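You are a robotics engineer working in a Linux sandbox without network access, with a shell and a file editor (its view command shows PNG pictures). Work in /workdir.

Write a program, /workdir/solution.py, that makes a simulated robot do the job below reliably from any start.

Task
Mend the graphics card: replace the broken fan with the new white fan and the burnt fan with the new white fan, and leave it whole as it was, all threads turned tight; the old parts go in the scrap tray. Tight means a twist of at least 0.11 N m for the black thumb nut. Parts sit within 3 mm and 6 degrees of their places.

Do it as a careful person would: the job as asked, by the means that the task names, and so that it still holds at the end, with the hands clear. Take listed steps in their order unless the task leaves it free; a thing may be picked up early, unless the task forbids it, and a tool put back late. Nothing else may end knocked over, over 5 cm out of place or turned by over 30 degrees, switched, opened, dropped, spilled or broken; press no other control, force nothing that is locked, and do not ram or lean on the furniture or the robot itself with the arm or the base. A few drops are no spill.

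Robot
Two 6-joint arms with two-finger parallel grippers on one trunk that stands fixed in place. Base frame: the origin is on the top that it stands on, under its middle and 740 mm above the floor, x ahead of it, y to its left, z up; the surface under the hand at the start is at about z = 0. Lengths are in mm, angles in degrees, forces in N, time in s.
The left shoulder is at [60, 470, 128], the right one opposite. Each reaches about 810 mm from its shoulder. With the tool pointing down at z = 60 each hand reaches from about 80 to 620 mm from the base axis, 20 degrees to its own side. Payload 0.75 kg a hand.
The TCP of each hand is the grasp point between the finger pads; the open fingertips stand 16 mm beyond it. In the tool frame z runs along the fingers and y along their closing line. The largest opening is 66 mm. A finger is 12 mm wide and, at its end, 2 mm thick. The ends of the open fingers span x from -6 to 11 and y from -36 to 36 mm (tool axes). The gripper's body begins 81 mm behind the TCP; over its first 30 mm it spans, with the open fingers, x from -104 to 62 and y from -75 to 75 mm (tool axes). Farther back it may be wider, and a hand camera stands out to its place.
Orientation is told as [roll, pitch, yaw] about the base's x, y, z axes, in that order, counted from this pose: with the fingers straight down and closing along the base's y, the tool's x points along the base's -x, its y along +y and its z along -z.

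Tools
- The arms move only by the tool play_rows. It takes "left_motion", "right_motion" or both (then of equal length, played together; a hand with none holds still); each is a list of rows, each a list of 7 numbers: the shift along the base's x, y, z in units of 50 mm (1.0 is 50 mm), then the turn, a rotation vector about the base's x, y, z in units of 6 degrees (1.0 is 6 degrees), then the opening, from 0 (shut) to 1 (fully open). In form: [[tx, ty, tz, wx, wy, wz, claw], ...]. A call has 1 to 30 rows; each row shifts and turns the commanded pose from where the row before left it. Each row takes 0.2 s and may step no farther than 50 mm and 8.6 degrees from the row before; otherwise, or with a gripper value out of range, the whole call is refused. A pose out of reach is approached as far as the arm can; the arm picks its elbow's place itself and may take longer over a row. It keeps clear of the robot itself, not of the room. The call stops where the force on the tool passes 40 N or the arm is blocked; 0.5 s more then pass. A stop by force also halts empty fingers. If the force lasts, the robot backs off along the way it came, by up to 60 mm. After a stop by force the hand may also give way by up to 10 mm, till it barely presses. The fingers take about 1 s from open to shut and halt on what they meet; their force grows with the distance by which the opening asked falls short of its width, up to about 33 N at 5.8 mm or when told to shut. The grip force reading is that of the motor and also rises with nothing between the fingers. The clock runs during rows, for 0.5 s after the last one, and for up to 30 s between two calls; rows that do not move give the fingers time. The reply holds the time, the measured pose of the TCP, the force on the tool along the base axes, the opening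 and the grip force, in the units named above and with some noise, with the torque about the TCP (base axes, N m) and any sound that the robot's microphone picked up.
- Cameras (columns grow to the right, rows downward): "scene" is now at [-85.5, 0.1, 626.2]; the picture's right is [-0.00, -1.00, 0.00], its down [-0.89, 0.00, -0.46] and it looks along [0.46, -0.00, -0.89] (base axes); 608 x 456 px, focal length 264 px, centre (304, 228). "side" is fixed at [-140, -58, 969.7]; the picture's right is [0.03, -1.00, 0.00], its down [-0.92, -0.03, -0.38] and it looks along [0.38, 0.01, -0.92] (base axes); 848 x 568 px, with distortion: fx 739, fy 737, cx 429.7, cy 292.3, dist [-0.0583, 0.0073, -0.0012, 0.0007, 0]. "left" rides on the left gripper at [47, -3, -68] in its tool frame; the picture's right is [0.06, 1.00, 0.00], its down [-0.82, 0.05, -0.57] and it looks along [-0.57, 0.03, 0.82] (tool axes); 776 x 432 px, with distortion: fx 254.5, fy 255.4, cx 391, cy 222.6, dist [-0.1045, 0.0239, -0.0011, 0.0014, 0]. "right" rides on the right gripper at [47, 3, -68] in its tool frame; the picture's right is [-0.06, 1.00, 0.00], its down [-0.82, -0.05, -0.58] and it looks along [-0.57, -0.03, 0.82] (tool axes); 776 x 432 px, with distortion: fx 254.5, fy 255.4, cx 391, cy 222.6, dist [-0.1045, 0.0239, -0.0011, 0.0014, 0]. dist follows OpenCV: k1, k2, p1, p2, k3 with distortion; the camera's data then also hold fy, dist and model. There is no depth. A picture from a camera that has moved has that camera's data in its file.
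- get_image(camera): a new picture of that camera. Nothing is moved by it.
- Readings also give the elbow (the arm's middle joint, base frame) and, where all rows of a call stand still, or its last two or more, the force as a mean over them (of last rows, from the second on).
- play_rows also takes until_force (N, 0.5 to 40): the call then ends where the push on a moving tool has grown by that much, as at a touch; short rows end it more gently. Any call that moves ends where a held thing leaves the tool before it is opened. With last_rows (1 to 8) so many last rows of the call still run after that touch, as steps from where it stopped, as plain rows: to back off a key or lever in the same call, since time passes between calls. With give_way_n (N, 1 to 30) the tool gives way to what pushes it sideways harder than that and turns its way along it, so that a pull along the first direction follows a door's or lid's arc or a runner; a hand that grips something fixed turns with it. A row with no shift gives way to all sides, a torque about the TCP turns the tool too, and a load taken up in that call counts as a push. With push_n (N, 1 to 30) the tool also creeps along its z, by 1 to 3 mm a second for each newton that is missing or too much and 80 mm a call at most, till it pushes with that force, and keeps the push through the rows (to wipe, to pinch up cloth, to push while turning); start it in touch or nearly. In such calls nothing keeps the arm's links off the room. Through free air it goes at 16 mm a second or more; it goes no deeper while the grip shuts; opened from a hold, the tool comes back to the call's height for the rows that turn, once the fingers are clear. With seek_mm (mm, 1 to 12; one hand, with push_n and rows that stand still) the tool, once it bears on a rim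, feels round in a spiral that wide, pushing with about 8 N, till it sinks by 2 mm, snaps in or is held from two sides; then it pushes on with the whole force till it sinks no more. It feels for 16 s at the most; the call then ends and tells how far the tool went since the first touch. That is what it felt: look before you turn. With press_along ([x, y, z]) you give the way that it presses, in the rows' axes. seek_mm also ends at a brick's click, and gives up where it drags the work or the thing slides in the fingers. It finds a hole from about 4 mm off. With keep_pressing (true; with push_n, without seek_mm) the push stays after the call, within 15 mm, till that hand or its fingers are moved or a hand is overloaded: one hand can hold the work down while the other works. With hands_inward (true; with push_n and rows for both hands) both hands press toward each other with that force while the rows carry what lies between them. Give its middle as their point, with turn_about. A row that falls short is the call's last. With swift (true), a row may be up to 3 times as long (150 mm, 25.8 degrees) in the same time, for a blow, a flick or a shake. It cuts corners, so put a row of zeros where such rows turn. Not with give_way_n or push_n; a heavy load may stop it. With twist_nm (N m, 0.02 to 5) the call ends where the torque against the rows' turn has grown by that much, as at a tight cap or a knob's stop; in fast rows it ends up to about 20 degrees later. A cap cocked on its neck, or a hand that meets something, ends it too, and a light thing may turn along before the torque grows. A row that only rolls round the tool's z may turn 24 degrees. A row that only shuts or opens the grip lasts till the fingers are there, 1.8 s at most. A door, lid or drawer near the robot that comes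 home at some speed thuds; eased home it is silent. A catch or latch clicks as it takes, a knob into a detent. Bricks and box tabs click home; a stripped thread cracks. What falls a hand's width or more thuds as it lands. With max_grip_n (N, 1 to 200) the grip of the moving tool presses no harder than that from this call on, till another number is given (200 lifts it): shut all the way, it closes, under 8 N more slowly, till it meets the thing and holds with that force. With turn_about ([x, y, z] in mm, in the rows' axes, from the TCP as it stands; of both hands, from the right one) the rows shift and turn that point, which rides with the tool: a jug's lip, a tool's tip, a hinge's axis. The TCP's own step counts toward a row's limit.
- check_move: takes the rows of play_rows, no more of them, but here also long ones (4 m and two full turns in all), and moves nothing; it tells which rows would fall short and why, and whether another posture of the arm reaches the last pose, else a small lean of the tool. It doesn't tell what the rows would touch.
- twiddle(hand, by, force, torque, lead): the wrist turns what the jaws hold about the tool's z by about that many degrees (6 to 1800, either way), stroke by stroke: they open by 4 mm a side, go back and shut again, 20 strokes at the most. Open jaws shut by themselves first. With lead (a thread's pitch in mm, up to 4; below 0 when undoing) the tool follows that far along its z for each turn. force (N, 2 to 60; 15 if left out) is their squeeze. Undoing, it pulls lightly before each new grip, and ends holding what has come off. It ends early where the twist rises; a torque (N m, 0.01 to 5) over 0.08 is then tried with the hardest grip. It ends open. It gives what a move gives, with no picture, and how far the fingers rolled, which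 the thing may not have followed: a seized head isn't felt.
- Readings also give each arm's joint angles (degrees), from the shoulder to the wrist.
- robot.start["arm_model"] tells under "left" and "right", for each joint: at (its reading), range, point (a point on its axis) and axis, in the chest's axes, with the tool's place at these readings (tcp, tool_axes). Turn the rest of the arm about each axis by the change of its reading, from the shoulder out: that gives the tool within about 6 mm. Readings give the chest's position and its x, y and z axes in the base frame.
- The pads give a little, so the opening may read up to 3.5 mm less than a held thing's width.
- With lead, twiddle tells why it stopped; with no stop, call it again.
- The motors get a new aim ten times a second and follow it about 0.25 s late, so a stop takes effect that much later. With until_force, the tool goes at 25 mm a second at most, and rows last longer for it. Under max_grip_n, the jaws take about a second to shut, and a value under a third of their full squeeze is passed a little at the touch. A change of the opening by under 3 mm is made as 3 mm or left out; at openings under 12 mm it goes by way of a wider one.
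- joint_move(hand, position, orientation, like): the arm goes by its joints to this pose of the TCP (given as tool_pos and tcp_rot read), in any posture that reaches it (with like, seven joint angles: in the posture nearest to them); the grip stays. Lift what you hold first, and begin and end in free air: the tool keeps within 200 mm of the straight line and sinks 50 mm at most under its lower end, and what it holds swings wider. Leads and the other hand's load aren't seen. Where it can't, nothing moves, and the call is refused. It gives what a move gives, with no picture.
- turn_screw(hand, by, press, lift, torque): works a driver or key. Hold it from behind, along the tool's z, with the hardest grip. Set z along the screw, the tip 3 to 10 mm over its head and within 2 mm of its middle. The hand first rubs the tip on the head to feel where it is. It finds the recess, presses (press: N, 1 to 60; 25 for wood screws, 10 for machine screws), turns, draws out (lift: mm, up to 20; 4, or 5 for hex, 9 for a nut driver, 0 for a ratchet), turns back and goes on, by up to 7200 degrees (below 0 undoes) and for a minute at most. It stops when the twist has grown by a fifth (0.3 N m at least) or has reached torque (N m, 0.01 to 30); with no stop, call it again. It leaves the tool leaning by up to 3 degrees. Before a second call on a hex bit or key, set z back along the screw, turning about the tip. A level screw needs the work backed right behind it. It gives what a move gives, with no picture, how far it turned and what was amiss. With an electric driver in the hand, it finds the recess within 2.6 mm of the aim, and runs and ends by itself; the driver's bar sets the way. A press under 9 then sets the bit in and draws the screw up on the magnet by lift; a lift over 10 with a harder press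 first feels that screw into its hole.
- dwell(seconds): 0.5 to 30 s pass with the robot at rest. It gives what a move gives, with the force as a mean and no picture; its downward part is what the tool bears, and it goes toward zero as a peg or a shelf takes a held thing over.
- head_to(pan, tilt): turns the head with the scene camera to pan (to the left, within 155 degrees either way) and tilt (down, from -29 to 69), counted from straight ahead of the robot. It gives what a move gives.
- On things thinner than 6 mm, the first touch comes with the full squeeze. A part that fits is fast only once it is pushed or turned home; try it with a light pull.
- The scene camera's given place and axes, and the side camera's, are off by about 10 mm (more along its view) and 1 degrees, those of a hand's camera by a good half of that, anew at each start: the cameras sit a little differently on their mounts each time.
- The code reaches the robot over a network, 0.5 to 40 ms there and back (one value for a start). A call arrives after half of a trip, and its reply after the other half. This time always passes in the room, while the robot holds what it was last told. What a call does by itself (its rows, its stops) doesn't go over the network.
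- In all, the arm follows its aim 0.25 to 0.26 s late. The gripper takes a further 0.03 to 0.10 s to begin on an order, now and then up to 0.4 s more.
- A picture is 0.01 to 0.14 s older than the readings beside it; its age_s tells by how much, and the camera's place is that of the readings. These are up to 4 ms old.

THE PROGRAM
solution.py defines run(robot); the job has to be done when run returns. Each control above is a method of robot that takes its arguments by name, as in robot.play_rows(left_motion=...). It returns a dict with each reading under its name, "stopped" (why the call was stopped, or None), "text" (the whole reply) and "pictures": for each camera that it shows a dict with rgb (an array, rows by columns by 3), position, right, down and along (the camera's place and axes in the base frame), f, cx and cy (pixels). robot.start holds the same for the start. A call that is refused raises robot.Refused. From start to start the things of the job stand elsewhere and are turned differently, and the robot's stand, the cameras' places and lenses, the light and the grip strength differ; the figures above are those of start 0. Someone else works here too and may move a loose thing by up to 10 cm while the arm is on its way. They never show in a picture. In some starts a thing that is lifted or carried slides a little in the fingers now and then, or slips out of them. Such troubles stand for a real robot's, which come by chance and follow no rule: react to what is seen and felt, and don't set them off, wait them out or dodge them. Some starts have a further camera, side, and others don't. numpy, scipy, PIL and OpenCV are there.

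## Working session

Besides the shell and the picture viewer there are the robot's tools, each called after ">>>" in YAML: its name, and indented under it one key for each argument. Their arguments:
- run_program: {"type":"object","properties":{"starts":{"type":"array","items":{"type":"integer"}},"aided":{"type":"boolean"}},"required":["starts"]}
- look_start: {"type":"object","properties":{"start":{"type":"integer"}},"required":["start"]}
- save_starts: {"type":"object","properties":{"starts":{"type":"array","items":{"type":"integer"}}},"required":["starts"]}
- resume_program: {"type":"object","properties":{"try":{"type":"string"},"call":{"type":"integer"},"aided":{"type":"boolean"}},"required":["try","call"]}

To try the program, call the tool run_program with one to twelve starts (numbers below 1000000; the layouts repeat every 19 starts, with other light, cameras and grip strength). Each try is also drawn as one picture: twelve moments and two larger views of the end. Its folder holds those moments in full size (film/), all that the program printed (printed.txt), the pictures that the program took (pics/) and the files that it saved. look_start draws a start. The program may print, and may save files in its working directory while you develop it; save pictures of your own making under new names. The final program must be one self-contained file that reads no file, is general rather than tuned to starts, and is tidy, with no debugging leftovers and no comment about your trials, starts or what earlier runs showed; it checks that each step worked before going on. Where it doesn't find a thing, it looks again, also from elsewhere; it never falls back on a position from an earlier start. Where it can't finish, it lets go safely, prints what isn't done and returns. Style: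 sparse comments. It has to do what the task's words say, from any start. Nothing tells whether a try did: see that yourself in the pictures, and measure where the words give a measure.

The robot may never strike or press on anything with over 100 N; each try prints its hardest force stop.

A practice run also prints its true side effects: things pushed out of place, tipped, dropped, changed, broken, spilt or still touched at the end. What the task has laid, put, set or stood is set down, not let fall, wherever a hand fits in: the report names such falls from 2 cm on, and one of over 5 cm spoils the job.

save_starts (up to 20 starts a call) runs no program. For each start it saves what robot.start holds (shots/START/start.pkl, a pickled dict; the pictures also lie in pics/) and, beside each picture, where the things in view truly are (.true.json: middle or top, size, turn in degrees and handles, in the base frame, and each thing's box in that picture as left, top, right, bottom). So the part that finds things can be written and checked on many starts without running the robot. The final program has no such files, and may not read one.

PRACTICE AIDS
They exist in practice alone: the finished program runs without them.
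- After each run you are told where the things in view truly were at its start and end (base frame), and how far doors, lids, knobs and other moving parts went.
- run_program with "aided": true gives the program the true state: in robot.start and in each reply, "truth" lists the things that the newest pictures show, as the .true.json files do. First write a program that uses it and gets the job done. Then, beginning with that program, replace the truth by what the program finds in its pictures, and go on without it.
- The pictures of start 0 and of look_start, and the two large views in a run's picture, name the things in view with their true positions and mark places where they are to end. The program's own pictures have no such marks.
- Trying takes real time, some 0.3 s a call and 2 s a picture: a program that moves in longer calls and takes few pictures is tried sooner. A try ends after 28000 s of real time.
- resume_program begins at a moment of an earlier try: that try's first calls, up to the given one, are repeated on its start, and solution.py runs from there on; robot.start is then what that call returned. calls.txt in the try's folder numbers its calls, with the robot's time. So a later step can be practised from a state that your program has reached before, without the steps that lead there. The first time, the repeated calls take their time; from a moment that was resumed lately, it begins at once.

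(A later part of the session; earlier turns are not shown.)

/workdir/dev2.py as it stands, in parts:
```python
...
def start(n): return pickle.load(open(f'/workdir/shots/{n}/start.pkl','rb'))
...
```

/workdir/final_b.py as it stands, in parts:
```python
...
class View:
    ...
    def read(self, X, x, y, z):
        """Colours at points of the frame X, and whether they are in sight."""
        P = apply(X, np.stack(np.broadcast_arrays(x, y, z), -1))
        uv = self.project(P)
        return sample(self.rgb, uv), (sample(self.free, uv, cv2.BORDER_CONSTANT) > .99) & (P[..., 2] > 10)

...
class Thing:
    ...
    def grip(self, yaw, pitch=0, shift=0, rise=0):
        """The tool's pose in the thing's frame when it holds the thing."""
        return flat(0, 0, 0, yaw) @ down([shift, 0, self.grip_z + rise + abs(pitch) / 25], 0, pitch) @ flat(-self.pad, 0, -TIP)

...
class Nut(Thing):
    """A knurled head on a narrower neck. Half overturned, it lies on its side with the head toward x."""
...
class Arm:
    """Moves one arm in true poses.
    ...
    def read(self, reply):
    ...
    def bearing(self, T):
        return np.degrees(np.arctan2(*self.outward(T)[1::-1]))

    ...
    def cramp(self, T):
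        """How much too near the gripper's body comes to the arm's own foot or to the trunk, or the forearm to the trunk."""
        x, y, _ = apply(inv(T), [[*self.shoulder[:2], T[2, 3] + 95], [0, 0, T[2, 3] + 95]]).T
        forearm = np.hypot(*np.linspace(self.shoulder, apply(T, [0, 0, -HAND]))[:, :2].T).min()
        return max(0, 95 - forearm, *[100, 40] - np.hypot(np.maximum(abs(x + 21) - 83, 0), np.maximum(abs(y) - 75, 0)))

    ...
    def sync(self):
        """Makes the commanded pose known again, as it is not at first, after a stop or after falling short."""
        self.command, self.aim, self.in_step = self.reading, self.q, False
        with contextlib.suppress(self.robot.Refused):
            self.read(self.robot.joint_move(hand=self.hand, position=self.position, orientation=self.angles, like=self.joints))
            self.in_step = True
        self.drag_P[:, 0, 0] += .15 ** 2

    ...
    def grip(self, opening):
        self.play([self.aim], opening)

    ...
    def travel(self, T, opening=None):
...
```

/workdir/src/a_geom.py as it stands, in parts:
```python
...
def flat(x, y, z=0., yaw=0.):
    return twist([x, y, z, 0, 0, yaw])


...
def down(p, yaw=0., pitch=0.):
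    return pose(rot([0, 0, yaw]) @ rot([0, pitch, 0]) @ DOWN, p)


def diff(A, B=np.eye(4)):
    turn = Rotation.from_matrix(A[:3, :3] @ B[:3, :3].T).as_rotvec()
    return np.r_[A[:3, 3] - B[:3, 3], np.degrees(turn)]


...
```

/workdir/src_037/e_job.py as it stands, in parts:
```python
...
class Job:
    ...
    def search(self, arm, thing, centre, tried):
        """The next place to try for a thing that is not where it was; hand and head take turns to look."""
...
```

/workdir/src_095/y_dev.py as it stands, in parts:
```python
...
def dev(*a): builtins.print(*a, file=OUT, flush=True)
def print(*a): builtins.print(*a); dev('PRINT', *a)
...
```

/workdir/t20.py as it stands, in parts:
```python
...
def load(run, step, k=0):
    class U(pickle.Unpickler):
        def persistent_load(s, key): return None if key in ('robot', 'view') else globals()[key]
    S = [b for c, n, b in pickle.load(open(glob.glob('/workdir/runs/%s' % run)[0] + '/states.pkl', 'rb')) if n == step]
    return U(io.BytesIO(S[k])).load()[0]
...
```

View /tmp/m234.png

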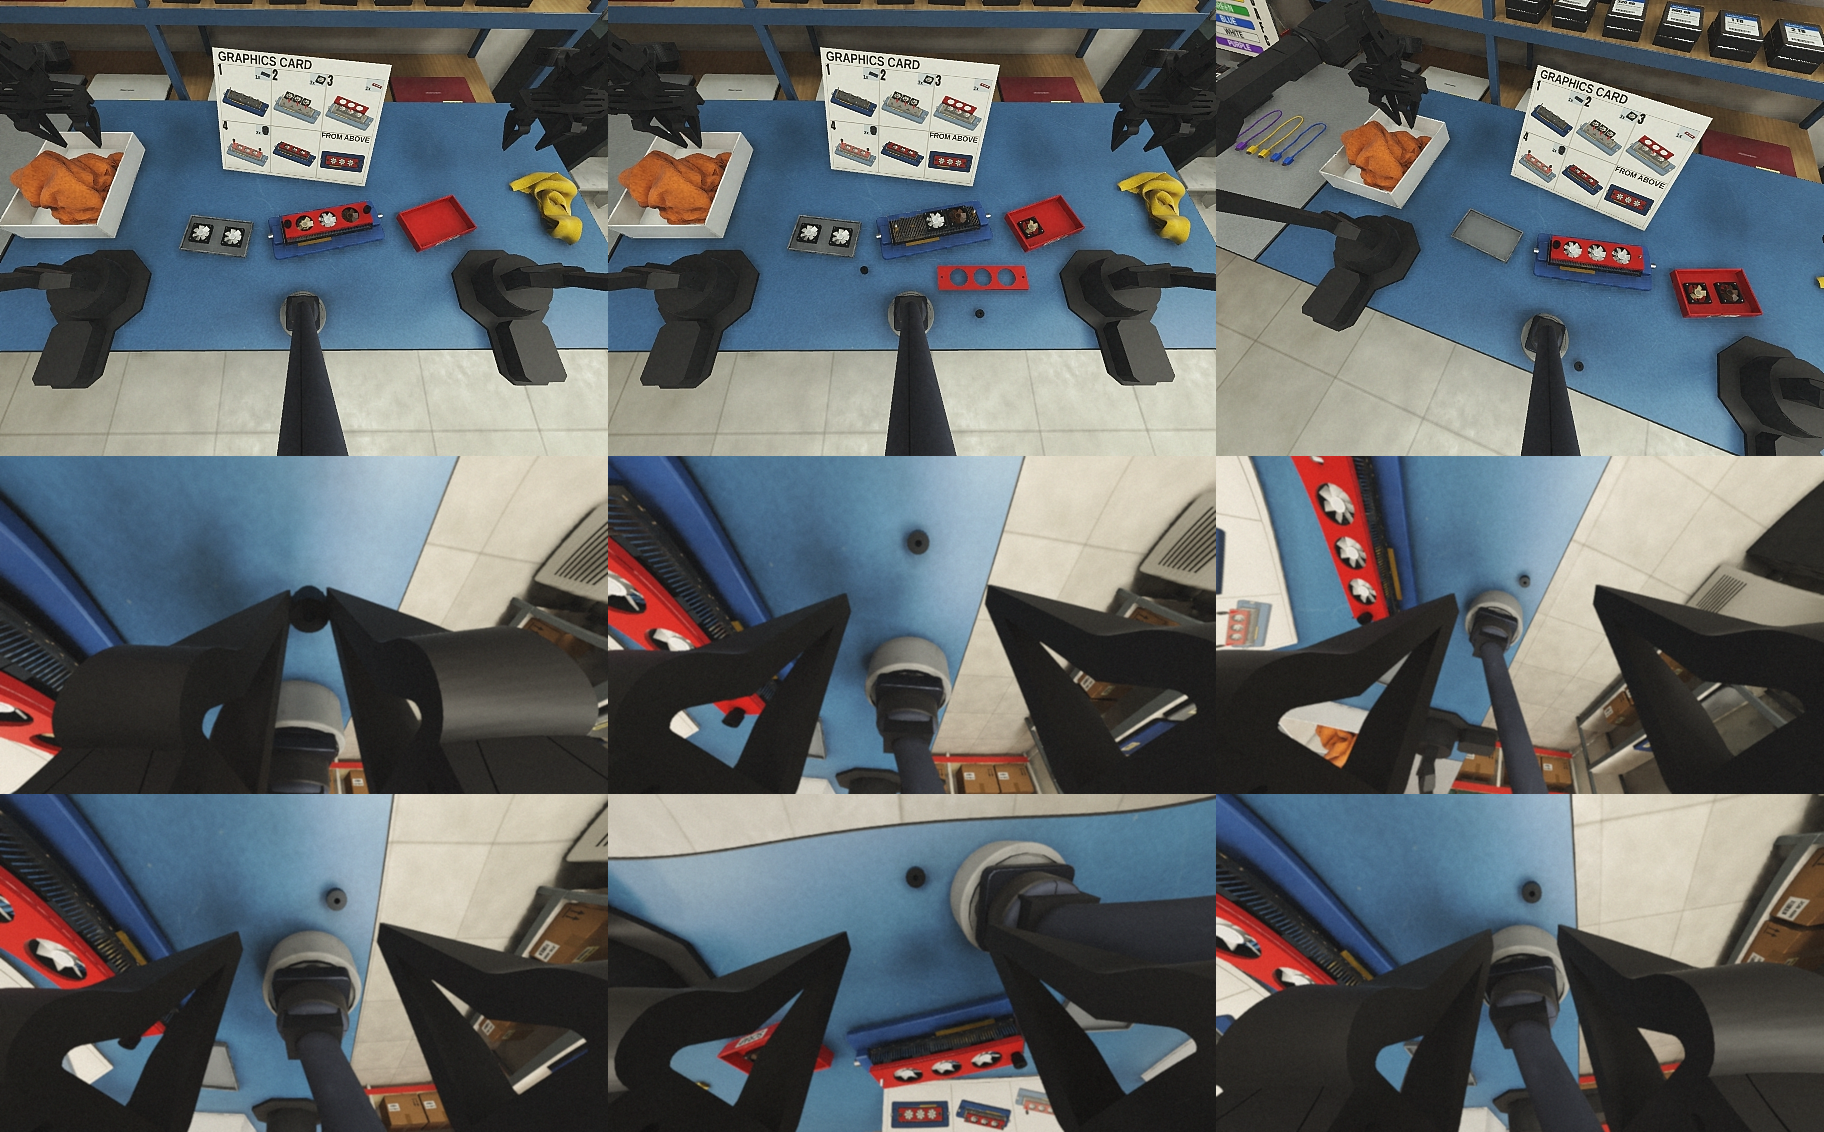

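```bash
cd /workdir && cp solution.py final_c.py && rm -rf src_097 && cp -r src src_097 && cat src/y_dev.py && cat build.py && cat ed.py && sed -n 50,103p src/a_geom.py && ls
```

```text
import pickle, traceback, time
np.set_printoptions(precision=2, suppress=True, linewidth=200)
LOG, STATES, COUNT, LAST = [], [], [0], {}
VERBOSE = False
import builtins
OUT = open('dev.txt', 'w')
def dev(*a): builtins.print(*a, file=OUT, flush=True)
def print(*a): builtins.print(*a); dev('PRINT', *a)
def truth_of(r):
    t = r.get('truth'); t = t['things'] if isinstance(t, dict) else t
    return t or []
def dev_reply(arm, r):
    extra = [l for l in r['text'].split('\n') if not l.startswith(('left', 'right', 'chest', 'head', 'time_s', 'stops so far'))]
    if extra: dev('   TEXT', r['time_s'], ' | '.join(extra)[:300])
    f = np.linalg.norm(r[arm.hand + '_ft_force'])
    if f > 22: dev('   FORCE', r['time_s'], r[arm.hand + '_ft_force'])
    LAST['truth'] = truth_of(r)
def dev_picture(arm, picture):
    e = dict(call=COUNT[0], pic=dict(picture), truth=LAST.get('truth'))
    if arm: e.update(h=arm.hand, q=arm.q.copy(), w=arm.width, M=arm.mount, at=arm.at(), held=arm.held and arm.held.name, hold=arm.hold, off=arm.offsets.copy())
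    LOG.append(e)
FITS = []
def dev_look(arm, thing, found, fits):
    info = sorted(FITS, key=lambda f: -f[0] * f[1])[:2]; FITS.clear()
    head = ('   look #%d %s %s' % (len(LOG) - 1, arm.hand, thing.name + (' OVER%s' % thing.overturned if thing.overturned else '')), [(round(float(s), 2), diff(inv(thing.T) @ T)[[0, 1, 2, 5]].round(0).tolist()) for s, T in found[:2]], info)
    if not fits: return dev('   NOT SEEN', *head)
    _, T, off, _ = max(fits, key=lambda r: r[0])
    LOG[-1].update(thing=thing.name, T=T, at=arm.chain.fk(arm.q + off))
    dev(*head, 'off', off.round(1), 'T', np.r_[T[:3, 3], heading(T), slant(T)].round(1))
class Counting:
    def __init__(s, robot): s._r = robot; s.start = robot.start; s.Refused = robot.Refused
    def __getattr__(s, k):
        f = getattr(s._r, k)
        def g(**kw):
            r = f(**kw); COUNT[0] += 1; return r
        return g
class P_(pickle.Pickler):
    def persistent_id(s, o):
        if isinstance(o, Counting): return 'robot'
        if isinstance(o, View): return 'view'
        if isinstance(o, type) and o.__name__ in ('Job', 'Arm', 'Chain', 'Card', 'Shroud', 'Fan', 'Nut', 'Tray'): return o.__name__
def dev_state(job, name, args):
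    import io
    for a in job.arms: a.r = {k: v for k, v in a.r.items() if k != 'pictures'}
    b = io.BytesIO(); P_(b).dump((job, name, args)); STATES.append((COUNT[0], name, b.getvalue())); dev('   call', COUNT[0])
def dev_load(robot, run_name, call):
    import io, glob
    class U(pickle.Unpickler):
        def persistent_load(s, k): return robot if k == 'robot' else None if k == 'view' else globals()[k]
    d = glob.glob('/workdir/runs/%s*' % run_name)[0]
    blob = [b for c, n, b in pickle.load(open(d + '/states.pkl', 'rb')) if c == call][-1]
    COUNT[0] = call
    job, name, args = U(io.BytesIO(blob)).load(); job.dev_start = int(d.split('start')[-1])
    return dev_upgrade(job), name, args
_run = run
def run(robot):
    robot = Counting(robot)
    try:
        if 'main' in globals(): main(robot)
        else: _run(robot)
    except Exception: print(traceback.format_exc())
    finally:
        for e in LOG: e['pic']['rgb'] = cv2.imencode('.png', np.asarray(e['pic']['rgb']))[1]
        pickle.dump(LOG, open('log.pkl', 'wb')); pickle.dump(STATES, open('states.pkl', 'wb'))
SKIP = []
def dev_skip(job, steps):
    if not SKIP: return steps
    name, args = SKIP
    return steps[[(s[1].__name__, s[2:]) for s in steps].index((name, tuple(args))):]
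def dev_resume(robot, run_name, call):
    job, name, args = dev_load(robot, run_name, call)
    SKIP[:] = name, args
    return job
def dev_here(robot):
    import glob, io
    class U(pickle.Unpickler):
        def persistent_load(s, k): return robot if k == 'robot' else None if k == 'view' else globals()[k]
    for f in sorted(glob.glob('/workdir/runs/*/states.pkl'), reverse=True):
        for c, n, b in reversed(pickle.load(open(f, 'rb'))):
            try: job, name, args = U(io.BytesIO(b)).load()
            except Exception: break
            if all(abs(np.array(a.joints) - robot.start[a.hand + '_joint angles']).max() < 2 for a in job.arms) and abs(max(a.r['time_s'] for a in job.arms) - robot.start['time_s']) < 4:
                COUNT[0] = c; dev('STATE', f, c, n); SKIP[:] = name, args; job.dev_start = int(f.split('start')[-1].split('/')[0])
                return dev_upgrade(job)
def dev_drop(arm, goal, frac, how=None):
    real = arm.robot
    class R:
        def __getattr__(s, k): return getattr(real, k)
        def play_rows(s, **kw):
            (key, rows), = kw.items()
            moving = [i for i, r in enumerate(rows) if np.hypot(*r[:2]) > .2] or [0]
            k = moving[min(len(moving) - 1, int(frac * len(moving)))]
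            rows = [r[:6] + [r[6] if i < k else 1.] for i, r in enumerate(rows)][:k + 2] + [[0] * 6 + [1.]] * 2
            arm.robot = real
            r = dict(real.play_rows(**{key: rows})); r['stopped'] = 'let go'; r[arm.hand + '_grip_width'] = 0
            return r
    arm.robot = R()
    try: (how or arm.travel)(goal)
    except Trouble as t: dev('   dropped:', t)
    arm.opening = 1.; arm.sync(); arm.grip(1)
def dev_truth(job, name, near):
    r = job.robot.get_image(camera='scene'); c = [t for t in truth_of(r) if t['name'] == name and 'centre' in t]
    if name == 'white fan': c = [t for t in c if not (t['tilt'] < 2 and abs(t['centre'][2] - 54) < 1.5)]
    return min(c, key=lambda t: np.hypot(*(np.array(t['centre'][:2]) - near[:2, 3]))) if c else None
def dev_upgrade(job):
    for a in job.arms:
        if not hasattr(a, 'card_offsets'): a.card_offsets = a.offsets
        if not hasattr(a, 'rest'): a.rest, a.usual = down([300, np.sign(a.shoulder[1]) * 440, 240]), [36., -9, 0, 80, 0, 110, 36] if a.hand == 'right' else [63., 34, 0, 41, 0, 106, 62]
    for f in job.old.values(): f.scrap = True
    if not hasattr(job, 'free_end'): job.free_end = np.sign((job.old['broken'].home - job.old['burnt'].home)[0, 3])
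    if hasattr(job, 'clear'): return job
    for t in [job.card, job.tray, *job.card.parts]: t.overturned, t.failed_grips = False, []
    for a in job.arms: a.busy = a is job.busy
    job.failures = 0; spots = job.spots
    view = View(pickle.load(open('/workdir/shots/%d/start.pkl' % job.dev_start, 'rb'))['pictures']['scene'])
    rgb, seen = view.read(inv(view.T) @ flat(*(job.card_from_head - job.card.T)[:2, 3]), *BENCH, 0)
    blue = blueness(cv2.GaussianBlur(rgb, (0, 0), .7))
    job.clear, job.taken = seen & (blue > .4 * np.percentile(blue, 70)), [(job.card, job.card.T), *spots.items()]
    job.spots = {(p, job.arm_for(p)): T for p, T in spots.items()}
    return job
import sys, glob
mode = sys.argv[1] if len(sys.argv) > 1 else 'dev'
s = ''.join(open(f).read() for f in sorted(glob.glob('/workdir/src/[a-x]_*.py')))
if mode == 'final': s = ''.join(l for l in s.splitlines(True) if not l.rstrip().endswith('#dev'))
else:
    s += open('/workdir/src/y_dev.py').read()
    if mode != 'dev': s += open(mode).read()
open('/workdir/solution.py', 'w').write(s); compile(s, 's', 'exec')
def sub(f, a, b):
    f = '/workdir/src/' + f
    s = open(f).read(); assert s.count(a) == 1, (f, a, s.count(a)); open(f, 'w').write(s.replace(a, b))
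def between(f, a, b, new):
    f = '/workdir/src/' + f
    s = open(f).read(); assert s.count(a) == 1, (a, s.count(a)); i = s.index(a); j = s.index(b, i + 1); open(f, 'w').write(s[:i] + new + s[j:])
def apply(T, points):
    return np.asarray(points, float) @ T[:3, :3].T + T[:3, 3]


def twist(x):
    return pose(rot(x[3:]), x[:3])


def flat(x, y, z=0., yaw=0.):
    return twist([x, y, z, 0, 0, yaw])


def up(T, by):
    return flat(0, 0, by) @ T


def down(p, yaw=0., pitch=0.):
    return pose(rot([0, 0, yaw]) @ rot([0, pitch, 0]) @ DOWN, p)


def diff(A, B=np.eye(4)):
    turn = Rotation.from_matrix(A[:3, :3] @ B[:3, :3].T).as_rotvec()
    return np.r_[A[:3, 3] - B[:3, 3], np.degrees(turn)]


def heading(T):
    return np.degrees(np.arctan2(-T[0, 1], T[1, 1]))


def slant(T):
    return np.degrees(np.arccos(min(1., abs(T[2, 2]))))


def level(T):
    return flat(*T[:3, 3], heading(T))


def apart(A, B):
    return np.hypot(*(A - B)[:2, 3])


def wrap(angle, period=360.):
    return (angle + period / 2) % period - period / 2


def spiral(k, gap):
    return flat(*rot([0, 0, 137 * k])[0] * gap * np.sqrt(k))


def box(x, y, half_x, half_y):
    """Signed distance from a rectangle."""
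    return np.maximum(abs(x) - half_x, abs(y) - half_y)


base.py
build.py
cams10.pkl
core.py
dev.py
dev2.py
dr.py
e1.py
ed.py
exp.py
exp_drop.py
exp_n.py
exp_p.py
exp_q.py
exp_r.py
exp_s.py
exp_t.py
exp_u.py
exp_w.py
exp_w2.py
final_a.py
final_b.py
final_c.py
fing.pkl
fing1.py
fing2.py
fing3.pkl
fing3.py
held_nuts.pkl
ins.py
kin.py
lg.py
nuts.pkl
o1.txt
o2.txt
ortho.py
pics
pics.py
runs
sheet.py
shots
show.py
slides.py
solution.py
src
src_030
src_037
src_054
src_062
src_077
src_081
src_092
src_093
src_095
src_097
start0
t1.py
t10.py
t11.py
t12.py
t13.py
t14.py
t15.py
t16.py
t17.py
t18.py
t19.py
t2.py
t20.py
t21.py
t3.py
t4.py
t5.py
t6.py
t7.py
t8.py
t9.py
tw.py
v
vis.py
```

```bash
cd /workdir && cat > exp_k.py <<'E'

def main(robot):
    arm = Arm(robot, 'right'); arm.sync()
    arm.travel(down([30, -230, 140], 90), opening=.47)
    arm.sync()
    nut = Nut('n')
    res = []
    first = True
    for (x, y) in [(-25, -85), (0, -70), (0, -110), (50, -70), (80, 0), (70, -30)]:
        for dyaw in (0, 45, 90, 135, 165, -45, -90, -135):
            line_ = []
            for pitch in (-36, -24, -12, 0, 12, 24, 36):
                T = flat(x, y, 0, arm.bearing(flat(x, y)) + dyaw) @ nut.grip(0, pitch)
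                d = diff(T, arm.reading)
                r = robot.check_move(right_motion=[(d / [50, 50, 50, 6, 6, 6]).tolist() + [.47]])
                if first or (dyaw, pitch) == (0, 0): dev(r['text'][:900]); first = False
                res.append((x, y, dyaw, pitch, T, r['text']))
    pickle.dump(res, open('probe.pkl', 'wb'))
E
python3 build.py exp_k.py; sed -n '512,522p' runs/097_start234/calls.txt
```

```text
512 642.9 s play_rows
513 643.6 s play_rows
514 644.3 s play_rows
515 645.0 s play_rows
516 645.7 s play_rows
517 646.6 s play_rows
518 648.7 s play_rows
519 653.3 s play_rows
520 657.1 s play_rows
521 657.1 s get_image
522 658.5 s play_rows
```

>>> resume_program:
  try: "097_start234"
  call: 3

```text
start 234: the program ran to its end; ended at 4 s after 0 calls; force stops 0; side effects: none; picture: runs/098_start234/film.png
truly, at the start (base frame, mm): clamped graphics card middle [222.0, -61.0, 36.0], turned -78.0 degrees; white fan middle [208.0, 263.0, 10.0], turned -97.0 degrees; white fan middle [222.0, -61.0, 54.0], turned -78.0 degrees; white fan middle [197.0, 179.0, 10.0], turned -97.0 degrees; red shroud middle [222.0, -61.0, 59.0], turned -78.0 degrees; black thumb nut middle [202.0, 35.0, 72.0], turned -78.0 degrees; black thumb nut middle [242.0, -158.0, 72.0], turned -78.0 degrees; broken fan middle [210.0, -5.0, 54.0], turned -78.0 degrees; burnt fan middle [234.0, -118.0, 54.0], turned -78.0 degrees; vga scrap top [238.0, -354.0, 4.0], turned -69.0 degrees; graphics card leaflet middle [488.0, 14.0, 133.0], turned -98.0 degrees; scrap tray middle [238.0, -354.0, 14.0], turned -69.0 degrees; spares tray middle [203.0, 221.0, 6.0], turned -97.0 degrees; yellow cloth middle [293.0, -687.0, 18.0], its own corners [[178.0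, -702.0, 2.0], [280.0, -682.0, 1.0], [345.0, -609.0, 6.0], [255.0, -739.0, 2.0]], 22% lying open
truly, at the end (base frame, mm): clamped graphics card middle [222.0, -61.0, 36.0], turned -78.0 degrees; white fan middle [208.0, 263.0, 10.0], turned -97.0 degrees; white fan middle [222.0, -61.0, 54.0], turned -78.0 degrees; white fan middle [197.0, 179.0, 10.0], turned -97.0 degrees; red shroud middle [222.0, -61.0, 59.0], turned -78.0 degrees; black thumb nut middle [202.0, 35.0, 72.0], turned -78.0 degrees; black thumb nut middle [242.0, -158.0, 72.0], turned -78.0 degrees; broken fan middle [210.0, -5.0, 54.0], turned -78.0 degrees; burnt fan middle [234.0, -118.0, 54.0], turned -78.0 degrees; vga scrap top [238.0, -354.0, 4.0], turned -69.0 degrees; orange staff t-shirt middle [327.0, 597.0, 48.0], its own corners (two of the hem, then the upper outer ends) [[336.0, 503.0, 8.0], [308.0, 607.0, 6.0], [457.0, 517.0, 16.0], [268.0, 528.0, 5.0]], the middle of its top edge [360.0, 708.0, 8.0], 12% lying open; scrap tray middle [238.0, -354.0, 14.0], turned -69.0 degrees; wash basket middle [350.0, 605.0, 35.0], turned -90.0 degrees; spares tray middle [203.0, 221.0, 6.0], turned -97.0 degrees; yellow cloth middle [293.0, -687.0, 18.0], its own corners [[178.0, -702.0, 2.0], [280.0, -682.0, 1.0], [345.0, -609.0, 6.0], [255.0, -739.0, 2.0]], 22% lying open
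Traceback (most recent call last):
  File "solution.py", line 1877, in run
    if 'main' in globals(): main(robot)
                            ~~~~^^^^^^^
  File "solution.py", line 1941, in main
    arm = Arm(robot, 'right'); arm.sync()
  File "solution.py", line 627, in __init__
    self.given_mount = self.mount = inv(self.reading) @ View(robot.start['pictures'][hand]).T
                                                             ~~~~~~~~~~~~~~~~~~~~~~~^^^^^^
KeyError: 'right'
```

```bash
cd /workdir && python3 - <<'E'
s=open('exp_k.py').read()
s=s.replace("    arm = Arm(robot, 'right'); arm.sync()\n","    robot.start['pictures'] = robot.get_image(camera='right')['pictures']\n    arm = Arm(robot, 'right'); arm.sync()\n")
open('exp_k.py','w').write(s)
E
python3 build.py exp_k.py
```

```text
(no output)
```

>>> resume_program:
  try: "097_start234"
  call: 3

```text
start 234: the program ran to its end; ended at 10 s after 340 calls; force stops 0; side effects: none; picture: runs/099_start234/film.png
truly, at the start (base frame, mm): clamped graphics card middle [222.0, -61.0, 36.0], turned -78.0 degrees; white fan middle [208.0, 263.0, 10.0], turned -97.0 degrees; white fan middle [222.0, -61.0, 54.0], turned -78.0 degrees; white fan middle [197.0, 179.0, 10.0], turned -97.0 degrees; red shroud middle [222.0, -61.0, 59.0], turned -78.0 degrees; black thumb nut middle [202.0, 35.0, 72.0], turned -78.0 degrees; black thumb nut middle [242.0, -158.0, 72.0], turned -78.0 degrees; broken fan middle [210.0, -5.0, 54.0], turned -78.0 degrees; burnt fan middle [234.0, -118.0, 54.0], turned -78.0 degrees; vga scrap top [238.0, -354.0, 4.0], turned -69.0 degrees; graphics card leaflet middle [488.0, 14.0, 133.0], turned -98.0 degrees; scrap tray middle [238.0, -354.0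, 14.0], turned -69.0 degrees; spares tray middle [203.0, 221.0, 6.0], turned -97.0 degrees; yellow cloth middle [293.0, -687.0, 18.0], its own corners [[178.0, -702.0, 2.0], [280.0, -682.0, 1.0], [345.0, -609.0, 6.0], [255.0, -739.0, 2.0]], 22% lying open
truly, at the end (base frame, mm): clamped graphics card middle [222.0, -61.0, 36.0], turned -78.0 degrees; white fan middle [208.0, 263.0, 10.0], turned -97.0 degrees; white fan middle [222.0, -61.0, 54.0], turned -78.0 degrees; white fan middle [197.0, 179.0, 10.0], turned -97.0 degrees; red shroud middle [222.0, -61.0, 59.0], turned -78.0 degrees; black thumb nut middle [202.0, 35.0, 72.0], turned -78.0 degrees; black thumb nut middle [242.0, -158.0, 72.0], turned -78.0 degrees; broken fan middle [210.0, -5.0, 54.0], turned -78.0 degrees; burnt fan middle [234.0, -118.0, 54.0], turned -78.0 degrees; vga scrap top [238.0, -354.0, 4.0], turned -69.0 degrees; orange staff t-shirt middle [327.0, 597.0, 48.0], its own corners (two of the hem, then the upper outer ends) [[336.0, 503.0, 8.0], [308.0, 607.0, 6.0], [457.0, 517.0, 16.0], [268.0, 528.0, 5.0]], the middle of its top edge [360.0, 708.0, 8.0], 12% lying open; wash basket middle [350.0, 605.0, 35.0], turned -90.0 degrees; scrap tray middle [238.0, -354.0, 14.0], turned -69.0 degrees; spares tray middle [203.0, 221.0, 6.0], turned -97.0 degrees
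```

```bash
cd /workdir && cat runs/099*/dev.txt | head -40
```

```text
every row is in reach
right hand would fall short: row 1 (row 1: the arm would meet the robot's body; short by 64.0 mm and 4.0 degrees; no clear posture reaches the last pose from here; it does with the tool turned by [3.0, -15.0, 0.0] degrees about the base axes)
right hand would fall short: row 1 (row 1: the arm would meet the robot's body; short by 73.0 mm and 3.0 degrees; no clear posture reaches the last pose from here; it does with the tool turned by [4.0, -30.0, 0.0] degrees about the base axes)
right hand would fall short: row 1 (row 1: the arm would meet the robot's body; short by 31.0 mm and 2.0 degrees; no clear posture reaches the last pose from here; it does with the tool turned by [9.0, 12.0, 0.0] degrees about the base axes)
every row is in reach
right hand would fall short: row 1 (row 1: the arm would meet the robot's body; short by 48.0 mm and 0.0 degrees; no clear posture reaches the last pose from here; it does with the tool turned by [1.0, 15.0, 0.0] degrees about the base axes)
right hand would fall short: row 1 (row 1: the arm would meet the robot's body; short by 28.0 mm and 0.0 degrees; no clear posture reaches the last pose from here)
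```

```bash
cd /workdir && python3 - <<'E'
import pickle,re,numpy as np, itertools
res=pickle.load(open('runs/099_start234/probe.pkl','rb'))
import importlib.util,sys
src=open('final_c.py').read(); g={}; exec(src,g)
class A: pass
a=A(); a.shoulder=np.array([60,-470,128.])
for key,grp in itertools.groupby(res,lambda r:r[:3]):
    out=[]
    for x,y,dy,p,T,t in grp:
        m=re.search(r'short by ([\d.]+) mm',t)
        why='B' if 'body' in t else ('R' if m else '')
        out.append('%4s%-1s(%3d)'%(round(float(m.group(1))) if m else '.',why,g['Arm'].cramp(a,T)))
    print('%-18s'%str(key),' '.join(out))
print(set(re.sub(r'[\d.-]+','#',r[5]) for r in res))
E
```

```text
(-25, -85, 0)         . ( 18)    . ( 28)   32B( 40)   64B( 40)   85B( 41)   99B( 52)  111B( 52)
(-25, -85, 45)        . ( 29)    . ( 29)    . ( 29)   10B( 29)   25B( 29)   37B( 29)   47B( 29)
(-25, -85, 90)       26B( 37)   22B( 37)   20B( 37)   14B( 37)    . ( 36)    . ( 18)    . (  4)
(-25, -85, 135)      54B( 51)   44B( 70)    7B( 47)    . ( 16)    . (  0)    . (  0)    . (  0)
(-25, -85, 165)      68B( 82)   35B( 74)   19B( 48)    . ( 15)    . (  0)    . (  0)    . (  0)
(-25, -85, -45)       . ( 12)    . ( 22)   10B( 37)   21B( 40)   26B( 47)   31B( 70)   53B( 51)
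(-25, -85, -90)       . ( 37)    . ( 37)    . ( 37)   11B( 37)   24B( 37)   28B( 37)   35B( 37)
(-25, -85, -135)     20B( 29)   26B( 29)   21B( 29)   13B( 29)    . ( 29)    . ( 28)    . ( 16)
(0, -70, 0)           . ( 25)    . ( 36)   45B( 40)   73B( 40)   92B( 68)  106B( 84)  117B( 84)
(0, -70, 45)          . ( 40)    7B( 40)   13B( 40)   19B( 40)   26B( 40)   38B( 40)   53B( 40)
(0, -70, 90)         19B( 40)   19B( 40)   26B( 40)   33B( 40)   31B( 40)   27B( 40)   15B( 30)
(0, -70, 135)        53B( 40)   47B( 43)   42B( 51)   20B( 40)   12B( 24)    . (  6)    . (  0)
(0, -70, 165)        75B( 75)   62B( 82)   20B( 68)    9B( 32)    . ( 11)    . (  0)    . (  0)
(0, -70, -45)         . ( 35)    . ( 40)    6B( 40)   14B( 40)   23B( 51)   41B( 43)   55B( 40)
(0, -70, -90)        15B( 40)   17B( 40)   27B( 40)   33B( 40)   33B( 40)   29B( 40)   24B( 40)
(0, -70, -135)       54B( 40)   49B( 40)   43B( 40)   21B( 40)   16B( 38)   10B( 19)    3B(  5)
(0, -110, 0)          . (  0)    . (  0)    . ( 15)   31B( 35)   57B( 40)   73B( 67)   86B( 76)
(0, -110, 45)         . ( 21)    . ( 25)    . ( 25)    . ( 25)    . ( 25)   13B( 25)   23B( 25)
(0, -110, 90)         . (  6)    . (  6)    . (  6)    . (  6)    . (  6)    . (  6)    . (  3)
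(0, -110, 135)       33B( 40)   18B( 40)    . ( 37)    . ( 12)    . (  0)    . (  0)    . (  0)
(0, -110, 165)       34B( 80)   12B( 70)    . ( 29)    . (  0)    . (  0)    . (  0)    . (  0)
(0, -110, -45)        . (  8)    . ( 18)    . ( 33)    . ( 40)    . ( 40)    6B( 40)   20B( 40)
(0, -110, -90)        . (  6)    . (  6)    . (  6)    . (  6)    . (  6)    . (  6)    . (  6)
(0, -110, -135)      20B( 25)   16B( 25)    . ( 25)    . ( 25)    . ( 12)    . (  0)    . (  0)
(50, -70, 0)          . ( 23)    . ( 34)    . ( 40)    . ( 40)    9B( 40)   21B( 46)   66B( 46)
(50, -70, 45)         . ( 12)    . ( 22)   11B( 38)   57B( 40)   81B( 52)   97B( 78)  109B( 57)
(50, -70, 90)         . ( 40)    . ( 40)    . ( 40)    8B( 40)   18B( 40)   32B( 40)   42B( 40)
(50, -70, 135)       15B( 30)   20B( 30)   16B( 30)   15B( 30)    6B( 30)    . ( 30)    . ( 23)
(50, -70, 165)       53B( 40)   45B( 40)   27B( 40)    6B( 40)    . ( 24)    . (  6)    . (  0)
(50, -70, -45)        . ( 30)    . ( 30)    4B( 30)   15B( 30)   22B( 30)   33B( 30)   43B( 30)
(50, -70, -90)       28B( 40)   25B( 40)   23B( 40)    8B( 40)    . ( 31)    . ( 13)    . (  0)
(50, -70, -135)      59B( 57)   25B( 78)   15B( 52)    . ( 17)    . (  0)    . (  0)    . (  0)
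(80, 0, 0)           31B( 35)   36B( 35)   42B( 35)   48B( 35)   68B( 35)   86B( 35)  101B( 33)
(80, 0, 45)           . ( 37)    . ( 40)   11B( 40)  100B( 40)  134B( 44)  153B( 69)  166B( 89)
(80, 0, 90)           . ( 16)    . ( 26)   66B( 40)  117B( 40)  136B( 59)  148B( 86)  158B( 50)
(80, 0, 135)          . ( 33)    . ( 40)    . ( 40)   42B( 40)   56B( 40)   70B( 40)   79B( 40)
(80, 0, 165)         49B( 38)   47B( 38)   46B( 38)   60B( 38)   62B( 38)   46B( 38)   44B( 38)
(80, 0, -45)         52B( 40)   63B( 40)   68B( 40)   62B( 40)   57B( 21)   41B(  3)    . (  0)
(80, 0, -90)         93B( 50)   88B( 86)   81B( 59)   16B( 22)    . (  1)    . (  0)    . (  0)
(80, 0, -135)       119B( 89)   86B( 69)   63B( 44)   17B( 40)    3B( 26)    . (  8)    . (  0)
(70, -30, 0)          4B( 40)   13B( 40)   20B( 40)   28B( 40)   40B( 40)   59B( 40)   73B( 40)
(70, -30, 45)         . ( 24)    . ( 35)   36B( 40)   87B( 40)  114B( 55)  131B( 82)  142B( 86)
(70, -30, 90)         . ( 23)    . ( 35)   35B( 40)   72B( 40)   50B( 56)   44B( 62)   59B( 40)
(70, -30, 135)       11B( 40)   22B( 40)   26B( 40)   29B( 40)   45B( 40)   47B( 40)   37B( 40)
(70, -30, 165)       43B( 39)   43B( 39)   51B( 39)   40B( 39)   31B( 39)   19B( 39)   15B( 31)
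(70, -30, -45)       28B( 40)   32B( 40)   41B( 40)   44B( 40)   40B( 40)   25B( 30)   22B( 14)
(70, -30, -90)       66B( 40)   62B( 62)   55B( 56)   28B( 31)    . ( 10)    . (  0)    . (  0)
(70, -30, -135)      93B( 86)   60B( 82)   41B( 55)    . ( 31)    . ( 10)    . (  0)    . (  0)
{"right hand would fall short: row # (row #: the arm would meet the robot's body; short by # mm and # degrees; no clear posture reaches the last pose from here; it does with the tool turned by [#, #, #] degrees about the base axes)", 'every row is in reach', "right hand would fall short: row # (row #: the arm would meet the robot's body; short by # mm and # degrees; another posture of the arm reaches the last pose)", "right hand would fall short: row # (row #: the arm would meet the robot's body; short by # mm and # degrees; no clear posture reaches the last pose from here)"}
```

```bash
cd /workdir && python3 build.py && ls -d runs/09[3-6]* | tr '\n' ' ' && cat exp_n.py | head -60
```

```text
runs/093_start132 runs/093_start157 runs/093_start75 runs/093_start86 runs/093_start90 runs/093_start91 runs/093_start92 runs/093_start93 runs/093_start94 runs/093_start95 runs/093_start96 runs/093_start97 runs/094_start102 runs/094_start105 runs/094_start84 runs/094_start86 runs/094_start88 runs/094_start96 runs/095_start212 runs/095_start213 runs/095_start214 runs/095_start215 runs/095_start216 runs/095_start217 runs/095_start218 runs/095_start219 runs/095_start220 runs/095_start221 runs/095_start222 runs/095_start223 runs/096_start103 runs/096_start115 runs/096_start122 runs/096_start124 runs/096_start143 runs/096_start84 
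def main(robot):
    job = dev_here(robot); nut = job.card.nuts[0]; arm = job.arm_for(nut)
    job.reach_nut(arm, nut, 150); job.pinch_nut(arm, nut, 150); arm.roll(-300); nut.turned = 300
    dev('RESULT normal', job.comes_off(arm))
    real = Arm.sink
    for k in range(2):
        Arm.sink = lambda a, by: real(a, -6.5 if by < 0 else by)
        dev('RESULT hard', job.comes_off(arm))
        Arm.sink = real
        job.pinch_nut(arm, nut, 150); arm.roll(-150); nut.turned += 150
    arm.relax(); arm.grip(.45); arm.lift(20)
    job.attempt(job.take_off_nut, nut); job.attempt(job.put_on_nut, nut); job.attempt(job.leave)
```

>>> run_program:
  starts: [234,233]
  aided: true

```text
start 234: the program ran to its end; ended at 797 s after 650 calls; force stops 0; side effects: none; picture: runs/100_start234/film.png
truly, at the start (base frame, mm): clamped graphics card middle [222.0, -61.0, 36.0], turned -78.0 degrees; white fan middle [208.0, 263.0, 10.0], turned -97.0 degrees; white fan middle [222.0, -61.0, 54.0], turned -78.0 degrees; white fan middle [197.0, 179.0, 10.0], turned -97.0 degrees; red shroud middle [222.0, -61.0, 59.0], turned -78.0 degrees; black thumb nut middle [202.0, 35.0, 72.0], turned -78.0 degrees; black thumb nut middle [242.0, -158.0, 72.0], turned -78.0 degrees; broken fan middle [210.0, -5.0, 54.0], turned -78.0 degrees; burnt fan middle [234.0, -118.0, 54.0], turned -78.0 degrees; vga scrap top [238.0, -354.0, 4.0], turned -69.0 degrees; graphics card leaflet middle [488.0, 14.0, 133.0], turned -98.0 degrees; scrap tray middle [238.0, -354.0, 14.0], turned -69.0 degrees; spares tray middle [203.0, 221.0, 6.0], turned -97.0 degrees; yellow cloth middle [293.0, -687.0, 18.0], its own corners [[178.0, -702.0, 2.0], [280.0, -682.0, 1.0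], [345.0, -609.0, 6.0], [255.0, -739.0, 2.0]], 22% lying open
truly, at the end (base frame, mm): clamped graphics card middle [222.0, -61.0, 36.0], turned -78.0 degrees; white fan middle [210.0, -5.0, 54.0], turned -78.0 degrees; white fan middle [222.0, -61.0, 54.0], turned -78.0 degrees; white fan middle [234.0, -118.0, 54.0], turned -78.0 degrees; red shroud middle [222.0, -61.0, 59.0], turned -78.0 degrees; black thumb nut middle [202.0, 35.0, 72.0], turned -16.0 degrees; black thumb nut middle [242.0, -158.0, 72.0], turned 33.0 degrees; broken fan middle [226.0, -316.0, 10.0], turned -69.0 degrees; burnt fan middle [254.0, -389.0, 10.0], turned -70.0 degrees; vga scrap top [239.0, -354.0, 4.0], turned -69.0 degrees; orange staff t-shirt middle [327.0, 597.0, 48.0], its own corners (two of the hem, then the upper outer ends) [[336.0, 503.0, 8.0], [308.0, 607.0, 6.0], [457.0, 517.0, 16.0], [268.0, 528.0, 5.0]], the middle of its top edge [360.0, 708.0, 8.0], 12% lying open; scrap tray middle [239.0, -354.0, 14.0], turned -69.0 degrees; wash basket middle [350.0, 605.0, 35.0], turned -90.0 degrees; yellow cloth middle [293.0, -687.0, 18.0], its own corners [[178.0, -702.0, 2.0], [280.0, -682.0, 1.0], [345.0, -609.0, 6.0], [255.0, -739.0, 2.0]], 22% lying open; spares tray middle [203.0, 221.0, 6.0], turned -97.0 degrees
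fit_fan: the hand does not get to its place
The graphics card is mended.

start 233: the program ran to its end; ended at 777 s after 620 calls; force stops 0; side effects: none; picture: runs/100_start233/film.png
truly, at the start (base frame, mm): clamped graphics card middle [158.0, -24.0, 36.0], turned -96.0 degrees; white fan middle [194.0, 311.0, 10.0], turned -96.0 degrees; white fan middle [158.0, -24.0, 54.0], turned -96.0 degrees; white fan middle [203.0, 227.0, 10.0], turned 165.0 degrees; red shroud middle [158.0, -24.0, 59.0], turned -96.0 degrees; black thumb nut middle [168.0, 75.0, 72.0], turned -96.0 degrees; black thumb nut middle [148.0, -122.0, 72.0], turned -96.0 degrees; broken fan middle [164.0, 34.0, 54.0], turned -96.0 degrees; burnt fan middle [152.0, -82.0, 54.0], turned -96.0 degrees; vga scrap top [192.0, -297.0, 4.0], turned -113.0 degrees; graphics card leaflet middle [427.0, 120.0, 133.0], turned -108.0 degrees; scrap tray middle [192.0, -297.0, 14.0], turned -113.0 degrees; spares tray middle [190.0, 269.0, 6.0], turned -96.0 degrees
truly, at the end (base frame, mm): clamped graphics card middle [158.0, -24.0, 36.0], turned -96.0 degrees; white fan middle [164.0, 33.0, 54.0], turned -96.0 degrees; white fan middle [158.0, -24.0, 54.0], turned -96.0 degrees; white fan middle [153.0, -82.0, 54.0], turned -96.0 degrees; red shroud middle [158.0, -23.0, 59.0], turned -95.0 degrees; black thumb nut middle [168.0, 75.0, 72.0], turned -71.0 degrees; black thumb nut middle [148.0, -122.0, 72.0], turned 2.0 degrees; broken fan middle [207.0, -267.0, 10.0], turned -113.0 degrees; burnt fan middle [176.0, -333.0, 10.0], turned -114.0 degrees; vga scrap top [192.0, -297.0, 4.0], turned -113.0 degrees; orange staff t-shirt middle [327.0, 647.0,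 48.0], its own corners (two of the hem, then the upper outer ends) [[336.0, 553.0, 8.0], [308.0, 657.0, 6.0], [457.0, 567.0, 16.0], [268.0, 578.0, 5.0]], the middle of its top edge [360.0, 758.0, 8.0], 12% lying open; scrap tray middle [192.0, -297.0, 14.0], turned -113.0 degrees; yellow cloth middle [293.0, -637.0, 18.0], its own corners [[178.0, -652.0, 2.0], [280.0, -632.0, 1.0], [345.0, -559.0, 6.0], [255.0, -689.0, 2.0]], 22% lying open; wash basket middle [350.0, 655.0, 35.0], turned -90.0 degrees; spares tray middle [190.0, 269.0, 6.0], turned -96.0 degrees; graphics card leaflet middle [427.0, 120.0, 133.0], turned -108.0 degrees
The graphics card is mended.
```

```bash
cd /workdir && for s in 234 233; do echo == $s; grep -nE 'spot|PRINT|NOT SEEN|FELL|FORCE|thumb nut \[' runs/100_start$s/dev.txt | cut -c1-230; done; grep -n -B14 -A3 'PRINT fit_fan' runs/100_start234/dev.txt | cut -c1-220
```

```text
== 234
24:   spot shroud right 45 [  92. -176.] -90
25:   spot thumb nut left 45 [108. 116.] -80
26:   spot thumb nut right 47 [   8. -164.] -80
61:   inspect thumb nut [0] 41 1.0 [ 0.63 -0.   -0.98 -0.03 -1.08 -0.  ]
62:   put thumb nut [-0.19 -0.38  1.5  -0.16 -0.06 -0.19]
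97:   inspect thumb nut [0] 30 0.71 [ 0.09 -0.05  0.03 -0.05 -0.5  -0.  ]
98:   put thumb nut [-0.87 -0.74 -1.02 -0.47  0.04  0.35]
148:   NOT SEEN    look #45 left new fan OVERTrue [(0.82, [-3.0, 2.0, 24.0, 0.0]), (0.75, [-3.0, 0.0, 12.0, 0.0])] [(56, 0.52, 0.3), (54, 0.5, 0.2)]
162:   FORCE 407.7 [-6.7, -4.4, 22.2]
179:PRINT fit_fan: the hand does not get to its place
198:   NOT SEEN    look #61 left new fan OVERTrue [(0.86, [-14.0, -0.0, 12.0, 0.0]), (0.79, [-3.0, 1.0, 0.0, -12.0])] [(41, 0.38, 0.7), (41, 0.38, 0.5)]
233:   look #68 left thumb nut [(1.06, [-1.0, 3.0, 0.0, 0.0])] [(56, 1.0, 0.3), (56, 1.0, 0.3)] off [ 0.   0.8  0.5 -0.5  0.4 -0.3] T [106.4 124.4   0.7 -82.5   0. ]
235:   look #69 left thumb nut [(1.05, [-3.0, 1.0, 0.0, 0.0])] [(61, 0.97, 0.3), (61, 0.97, 0.3)] off [ 0.   0.7  0.5 -0.4  1.  -0.3] T [106.2 127.1   0.3 -82.5   0. ]
240:   inspect thumb nut [0] 42 1.0 [-1.11 -0.    2.18 -0.06  0.84 -0.  ]
273:   look #75 right thumb nut [(1.01, [-1.0, 0.0, 0.0, 0.0])] [(56, 1.0, 0.3), (56, 1.0, 0.3)] off [ 0.  -0.8  0.8  2.2 -1.1 -1.3] T [   6.  -166.5   -0.3  100.3    0. ]
275:   look #76 right thumb nut [(1.07, [-3.0, -2.0, 0.0, 0.0])] [(63, 1.0, 0.2), (63, 1.0, 0.2)] off [ 0.  -0.8  0.8  2.2 -1.  -1.4] T [   6.5 -167.5   -0.2  100.3    0. ]
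280:   inspect thumb nut [0] 31 0.74 [-1.65  0.13  0.8   0.02  0.64 -0.  ]
313:PRINT The graphics card is mended.
== 233
24:   spot shroud right 43 [   0. -212.] -90
25:   spot thumb nut left 45 [ 60. 148.] -90
26:   spot thumb nut right 47 [  92. -228.] 80
29:   FELL SHORT [-0.11  0.32 -2.85 -0.02  1.16 -1.05]
61:   inspect thumb nut [0] 42 1.0 [ 0.68 -0.05 -0.48 -0.   -1.13 -0.  ]
62:   put thumb nut [-0.7  -1.89  0.94 -0.15 -0.04 -0.51]
97:   inspect thumb nut [0] 32 0.73 [ 0.25 -0.04  0.02  0.    0.75  0.  ]
98:   put thumb nut [ 1.44 -0.04  0.5   0.51 -0.15  0.22]
108:   FORCE 289.8 [2.6, -12.2, 23.0]
133:   FELL SHORT [-0.02  0.49  0.32  0.01 -1.02 -0.07]
150:   NOT SEEN    look #47 left new fan OVERTrue [(0.77, [-2.0, 0.0, 12.0, 0.0]), (0.75, [-2.0, 0.0, 0.0, 0.0])] [(49, 0.45, 0.1), (46, 0.43, 0.2)]
190:   NOT SEEN    look #63 left new fan OVERTrue [(0.82, [-9.0, 0.0, 12.0, 0.0]), (0.77, [-3.0, 0.0, 0.0, 0.0])] [(48, 0.44, 0.4), (48, 0.44, 0.4)]
224:   look #70 left thumb nut [(1.1, [0.0, 2.0, 0.0, 0.0])] [(54, 1.0, 0.3), (54, 1.0, 0.3)] off [-1.  -0.2  0.7  7.9 -0.7  1.5] T [ 59.5 153.    0.4 -90.5   0. ]
226:   look #71 left thumb nut [(1.0, [-3.0, 2.0, 0.0, 0.0])] [(61, 0.95, 0.3), (61, 0.95, 0.3)] off [-1.  -0.2  0.8  8.2 -0.   1.5] T [ 59.3 156.5  -0.1 -90.5   0. ]
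231:   inspect thumb nut [0] 39 0.95 [-1.91  0.05  1.93 -0.01  0.45  0.  ]
263:   look #77 right thumb nut [(1.15, [0.0, -1.0, 0.0, 0.0])] [(56, 1.0, 0.3), (56, 1.0, 0.3)] off [ 0.4 -0.3  0.9 -0.6 -0.8  2.3] T [  92.9 -231.2    1.2   82.3    0. ]
265:   look #78 right thumb nut [(1.18, [0.0, -1.0, 0.0, 0.0])] [(63, 1.0, 0.3), (60, 0.95, 0.2)] off [ 0.4 -0.2  0.8 -0.7 -0.6  2.3] T [  92.8 -232.7    1.2   82.3    0. ]
270:   inspect thumb nut [0] 25 0.6 [-1.49 -0.16  0.03  0.01 -1.96  0.  ]
303:PRINT The graphics card is mended.
165-   in tray 38.4 3.1
166-STEP fit_fan burnt t 413.2
167-   call 318
168-   candidates new fan [(1.02, [200.0, 182.0]), (0.92, [238.0, -2.0]), (0.9, [248.0, -62.0]), (0.72, [230.0, -308.0]), (0.48, [442.0, -35.0])]
169-   plan 17 left yaw 90 pitch 15 [-0. -1.]
170-   look #53 left graphics card [(0.95, [-2.0, 3.0, 0.0, 0.0])] [(68, 0.94, 0.2)] off [ 0.2  0.4 -0.3 -0.9  0.6 -0.3] T [222.2 -59.1  -0.  -78.3   0. ]
171-   look #54 left graphics card [(0.79, [0.0, 0.0, 0.0, 0.0])] [(66, 0.96, 0.1)] off [ 0.2  0.4 -0.3 -0.8  0.6 -0.3] T [221.9 -58.9  -0.  -78.3   0. ]
172-   look #55 left new fan [(0.8, [2.0, -1.0, 0.0, 39.0]), (0.47, [-23.0, 31.0, 0.0, 39.0])] [(40, 1.0, 0.5), (22, 0.55, 0.9)] off [ 0.1  0.4 -0.3 -0.8  0.6 -0.3] T [197.6 181.6   4.  -97.3   0.1]
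173-   plan 18 left yaw 0 pitch 15 [-1.  0.]
174-   look #56 left new fan [(0.97, [1.0, -1.0, 0.0, 0.0])] [(39, 0.97, 0.5)] off [ 0.1  0.4 -0.3 -0.9  0.6 -0.3] T [197.3 180.4   4.  -97.5   0.1]
175-   settle 1 [0.36 0.15 0.54 0.04 0.01 0.21]
176-   settle 2 [ 0.51  0.21  0.16 -0.   -0.09  0.39]
177-   inspect new fan [0] 34 0.85 [-0.49  0.05 -0.34  0.26 -0.12 -0.11]
178-   settle 11 [-0.44 -2.5   3.53  0.32  0.49 -0.33]
179:PRINT fit_fan: the hand does not get to its place
180-STEP fit_fan burnt t 453.8
181-   call 350
182-   inspect new fan [0] 34 0.85 [ 0.    0.01  0.02  0.16  0.05 -0.01]
```

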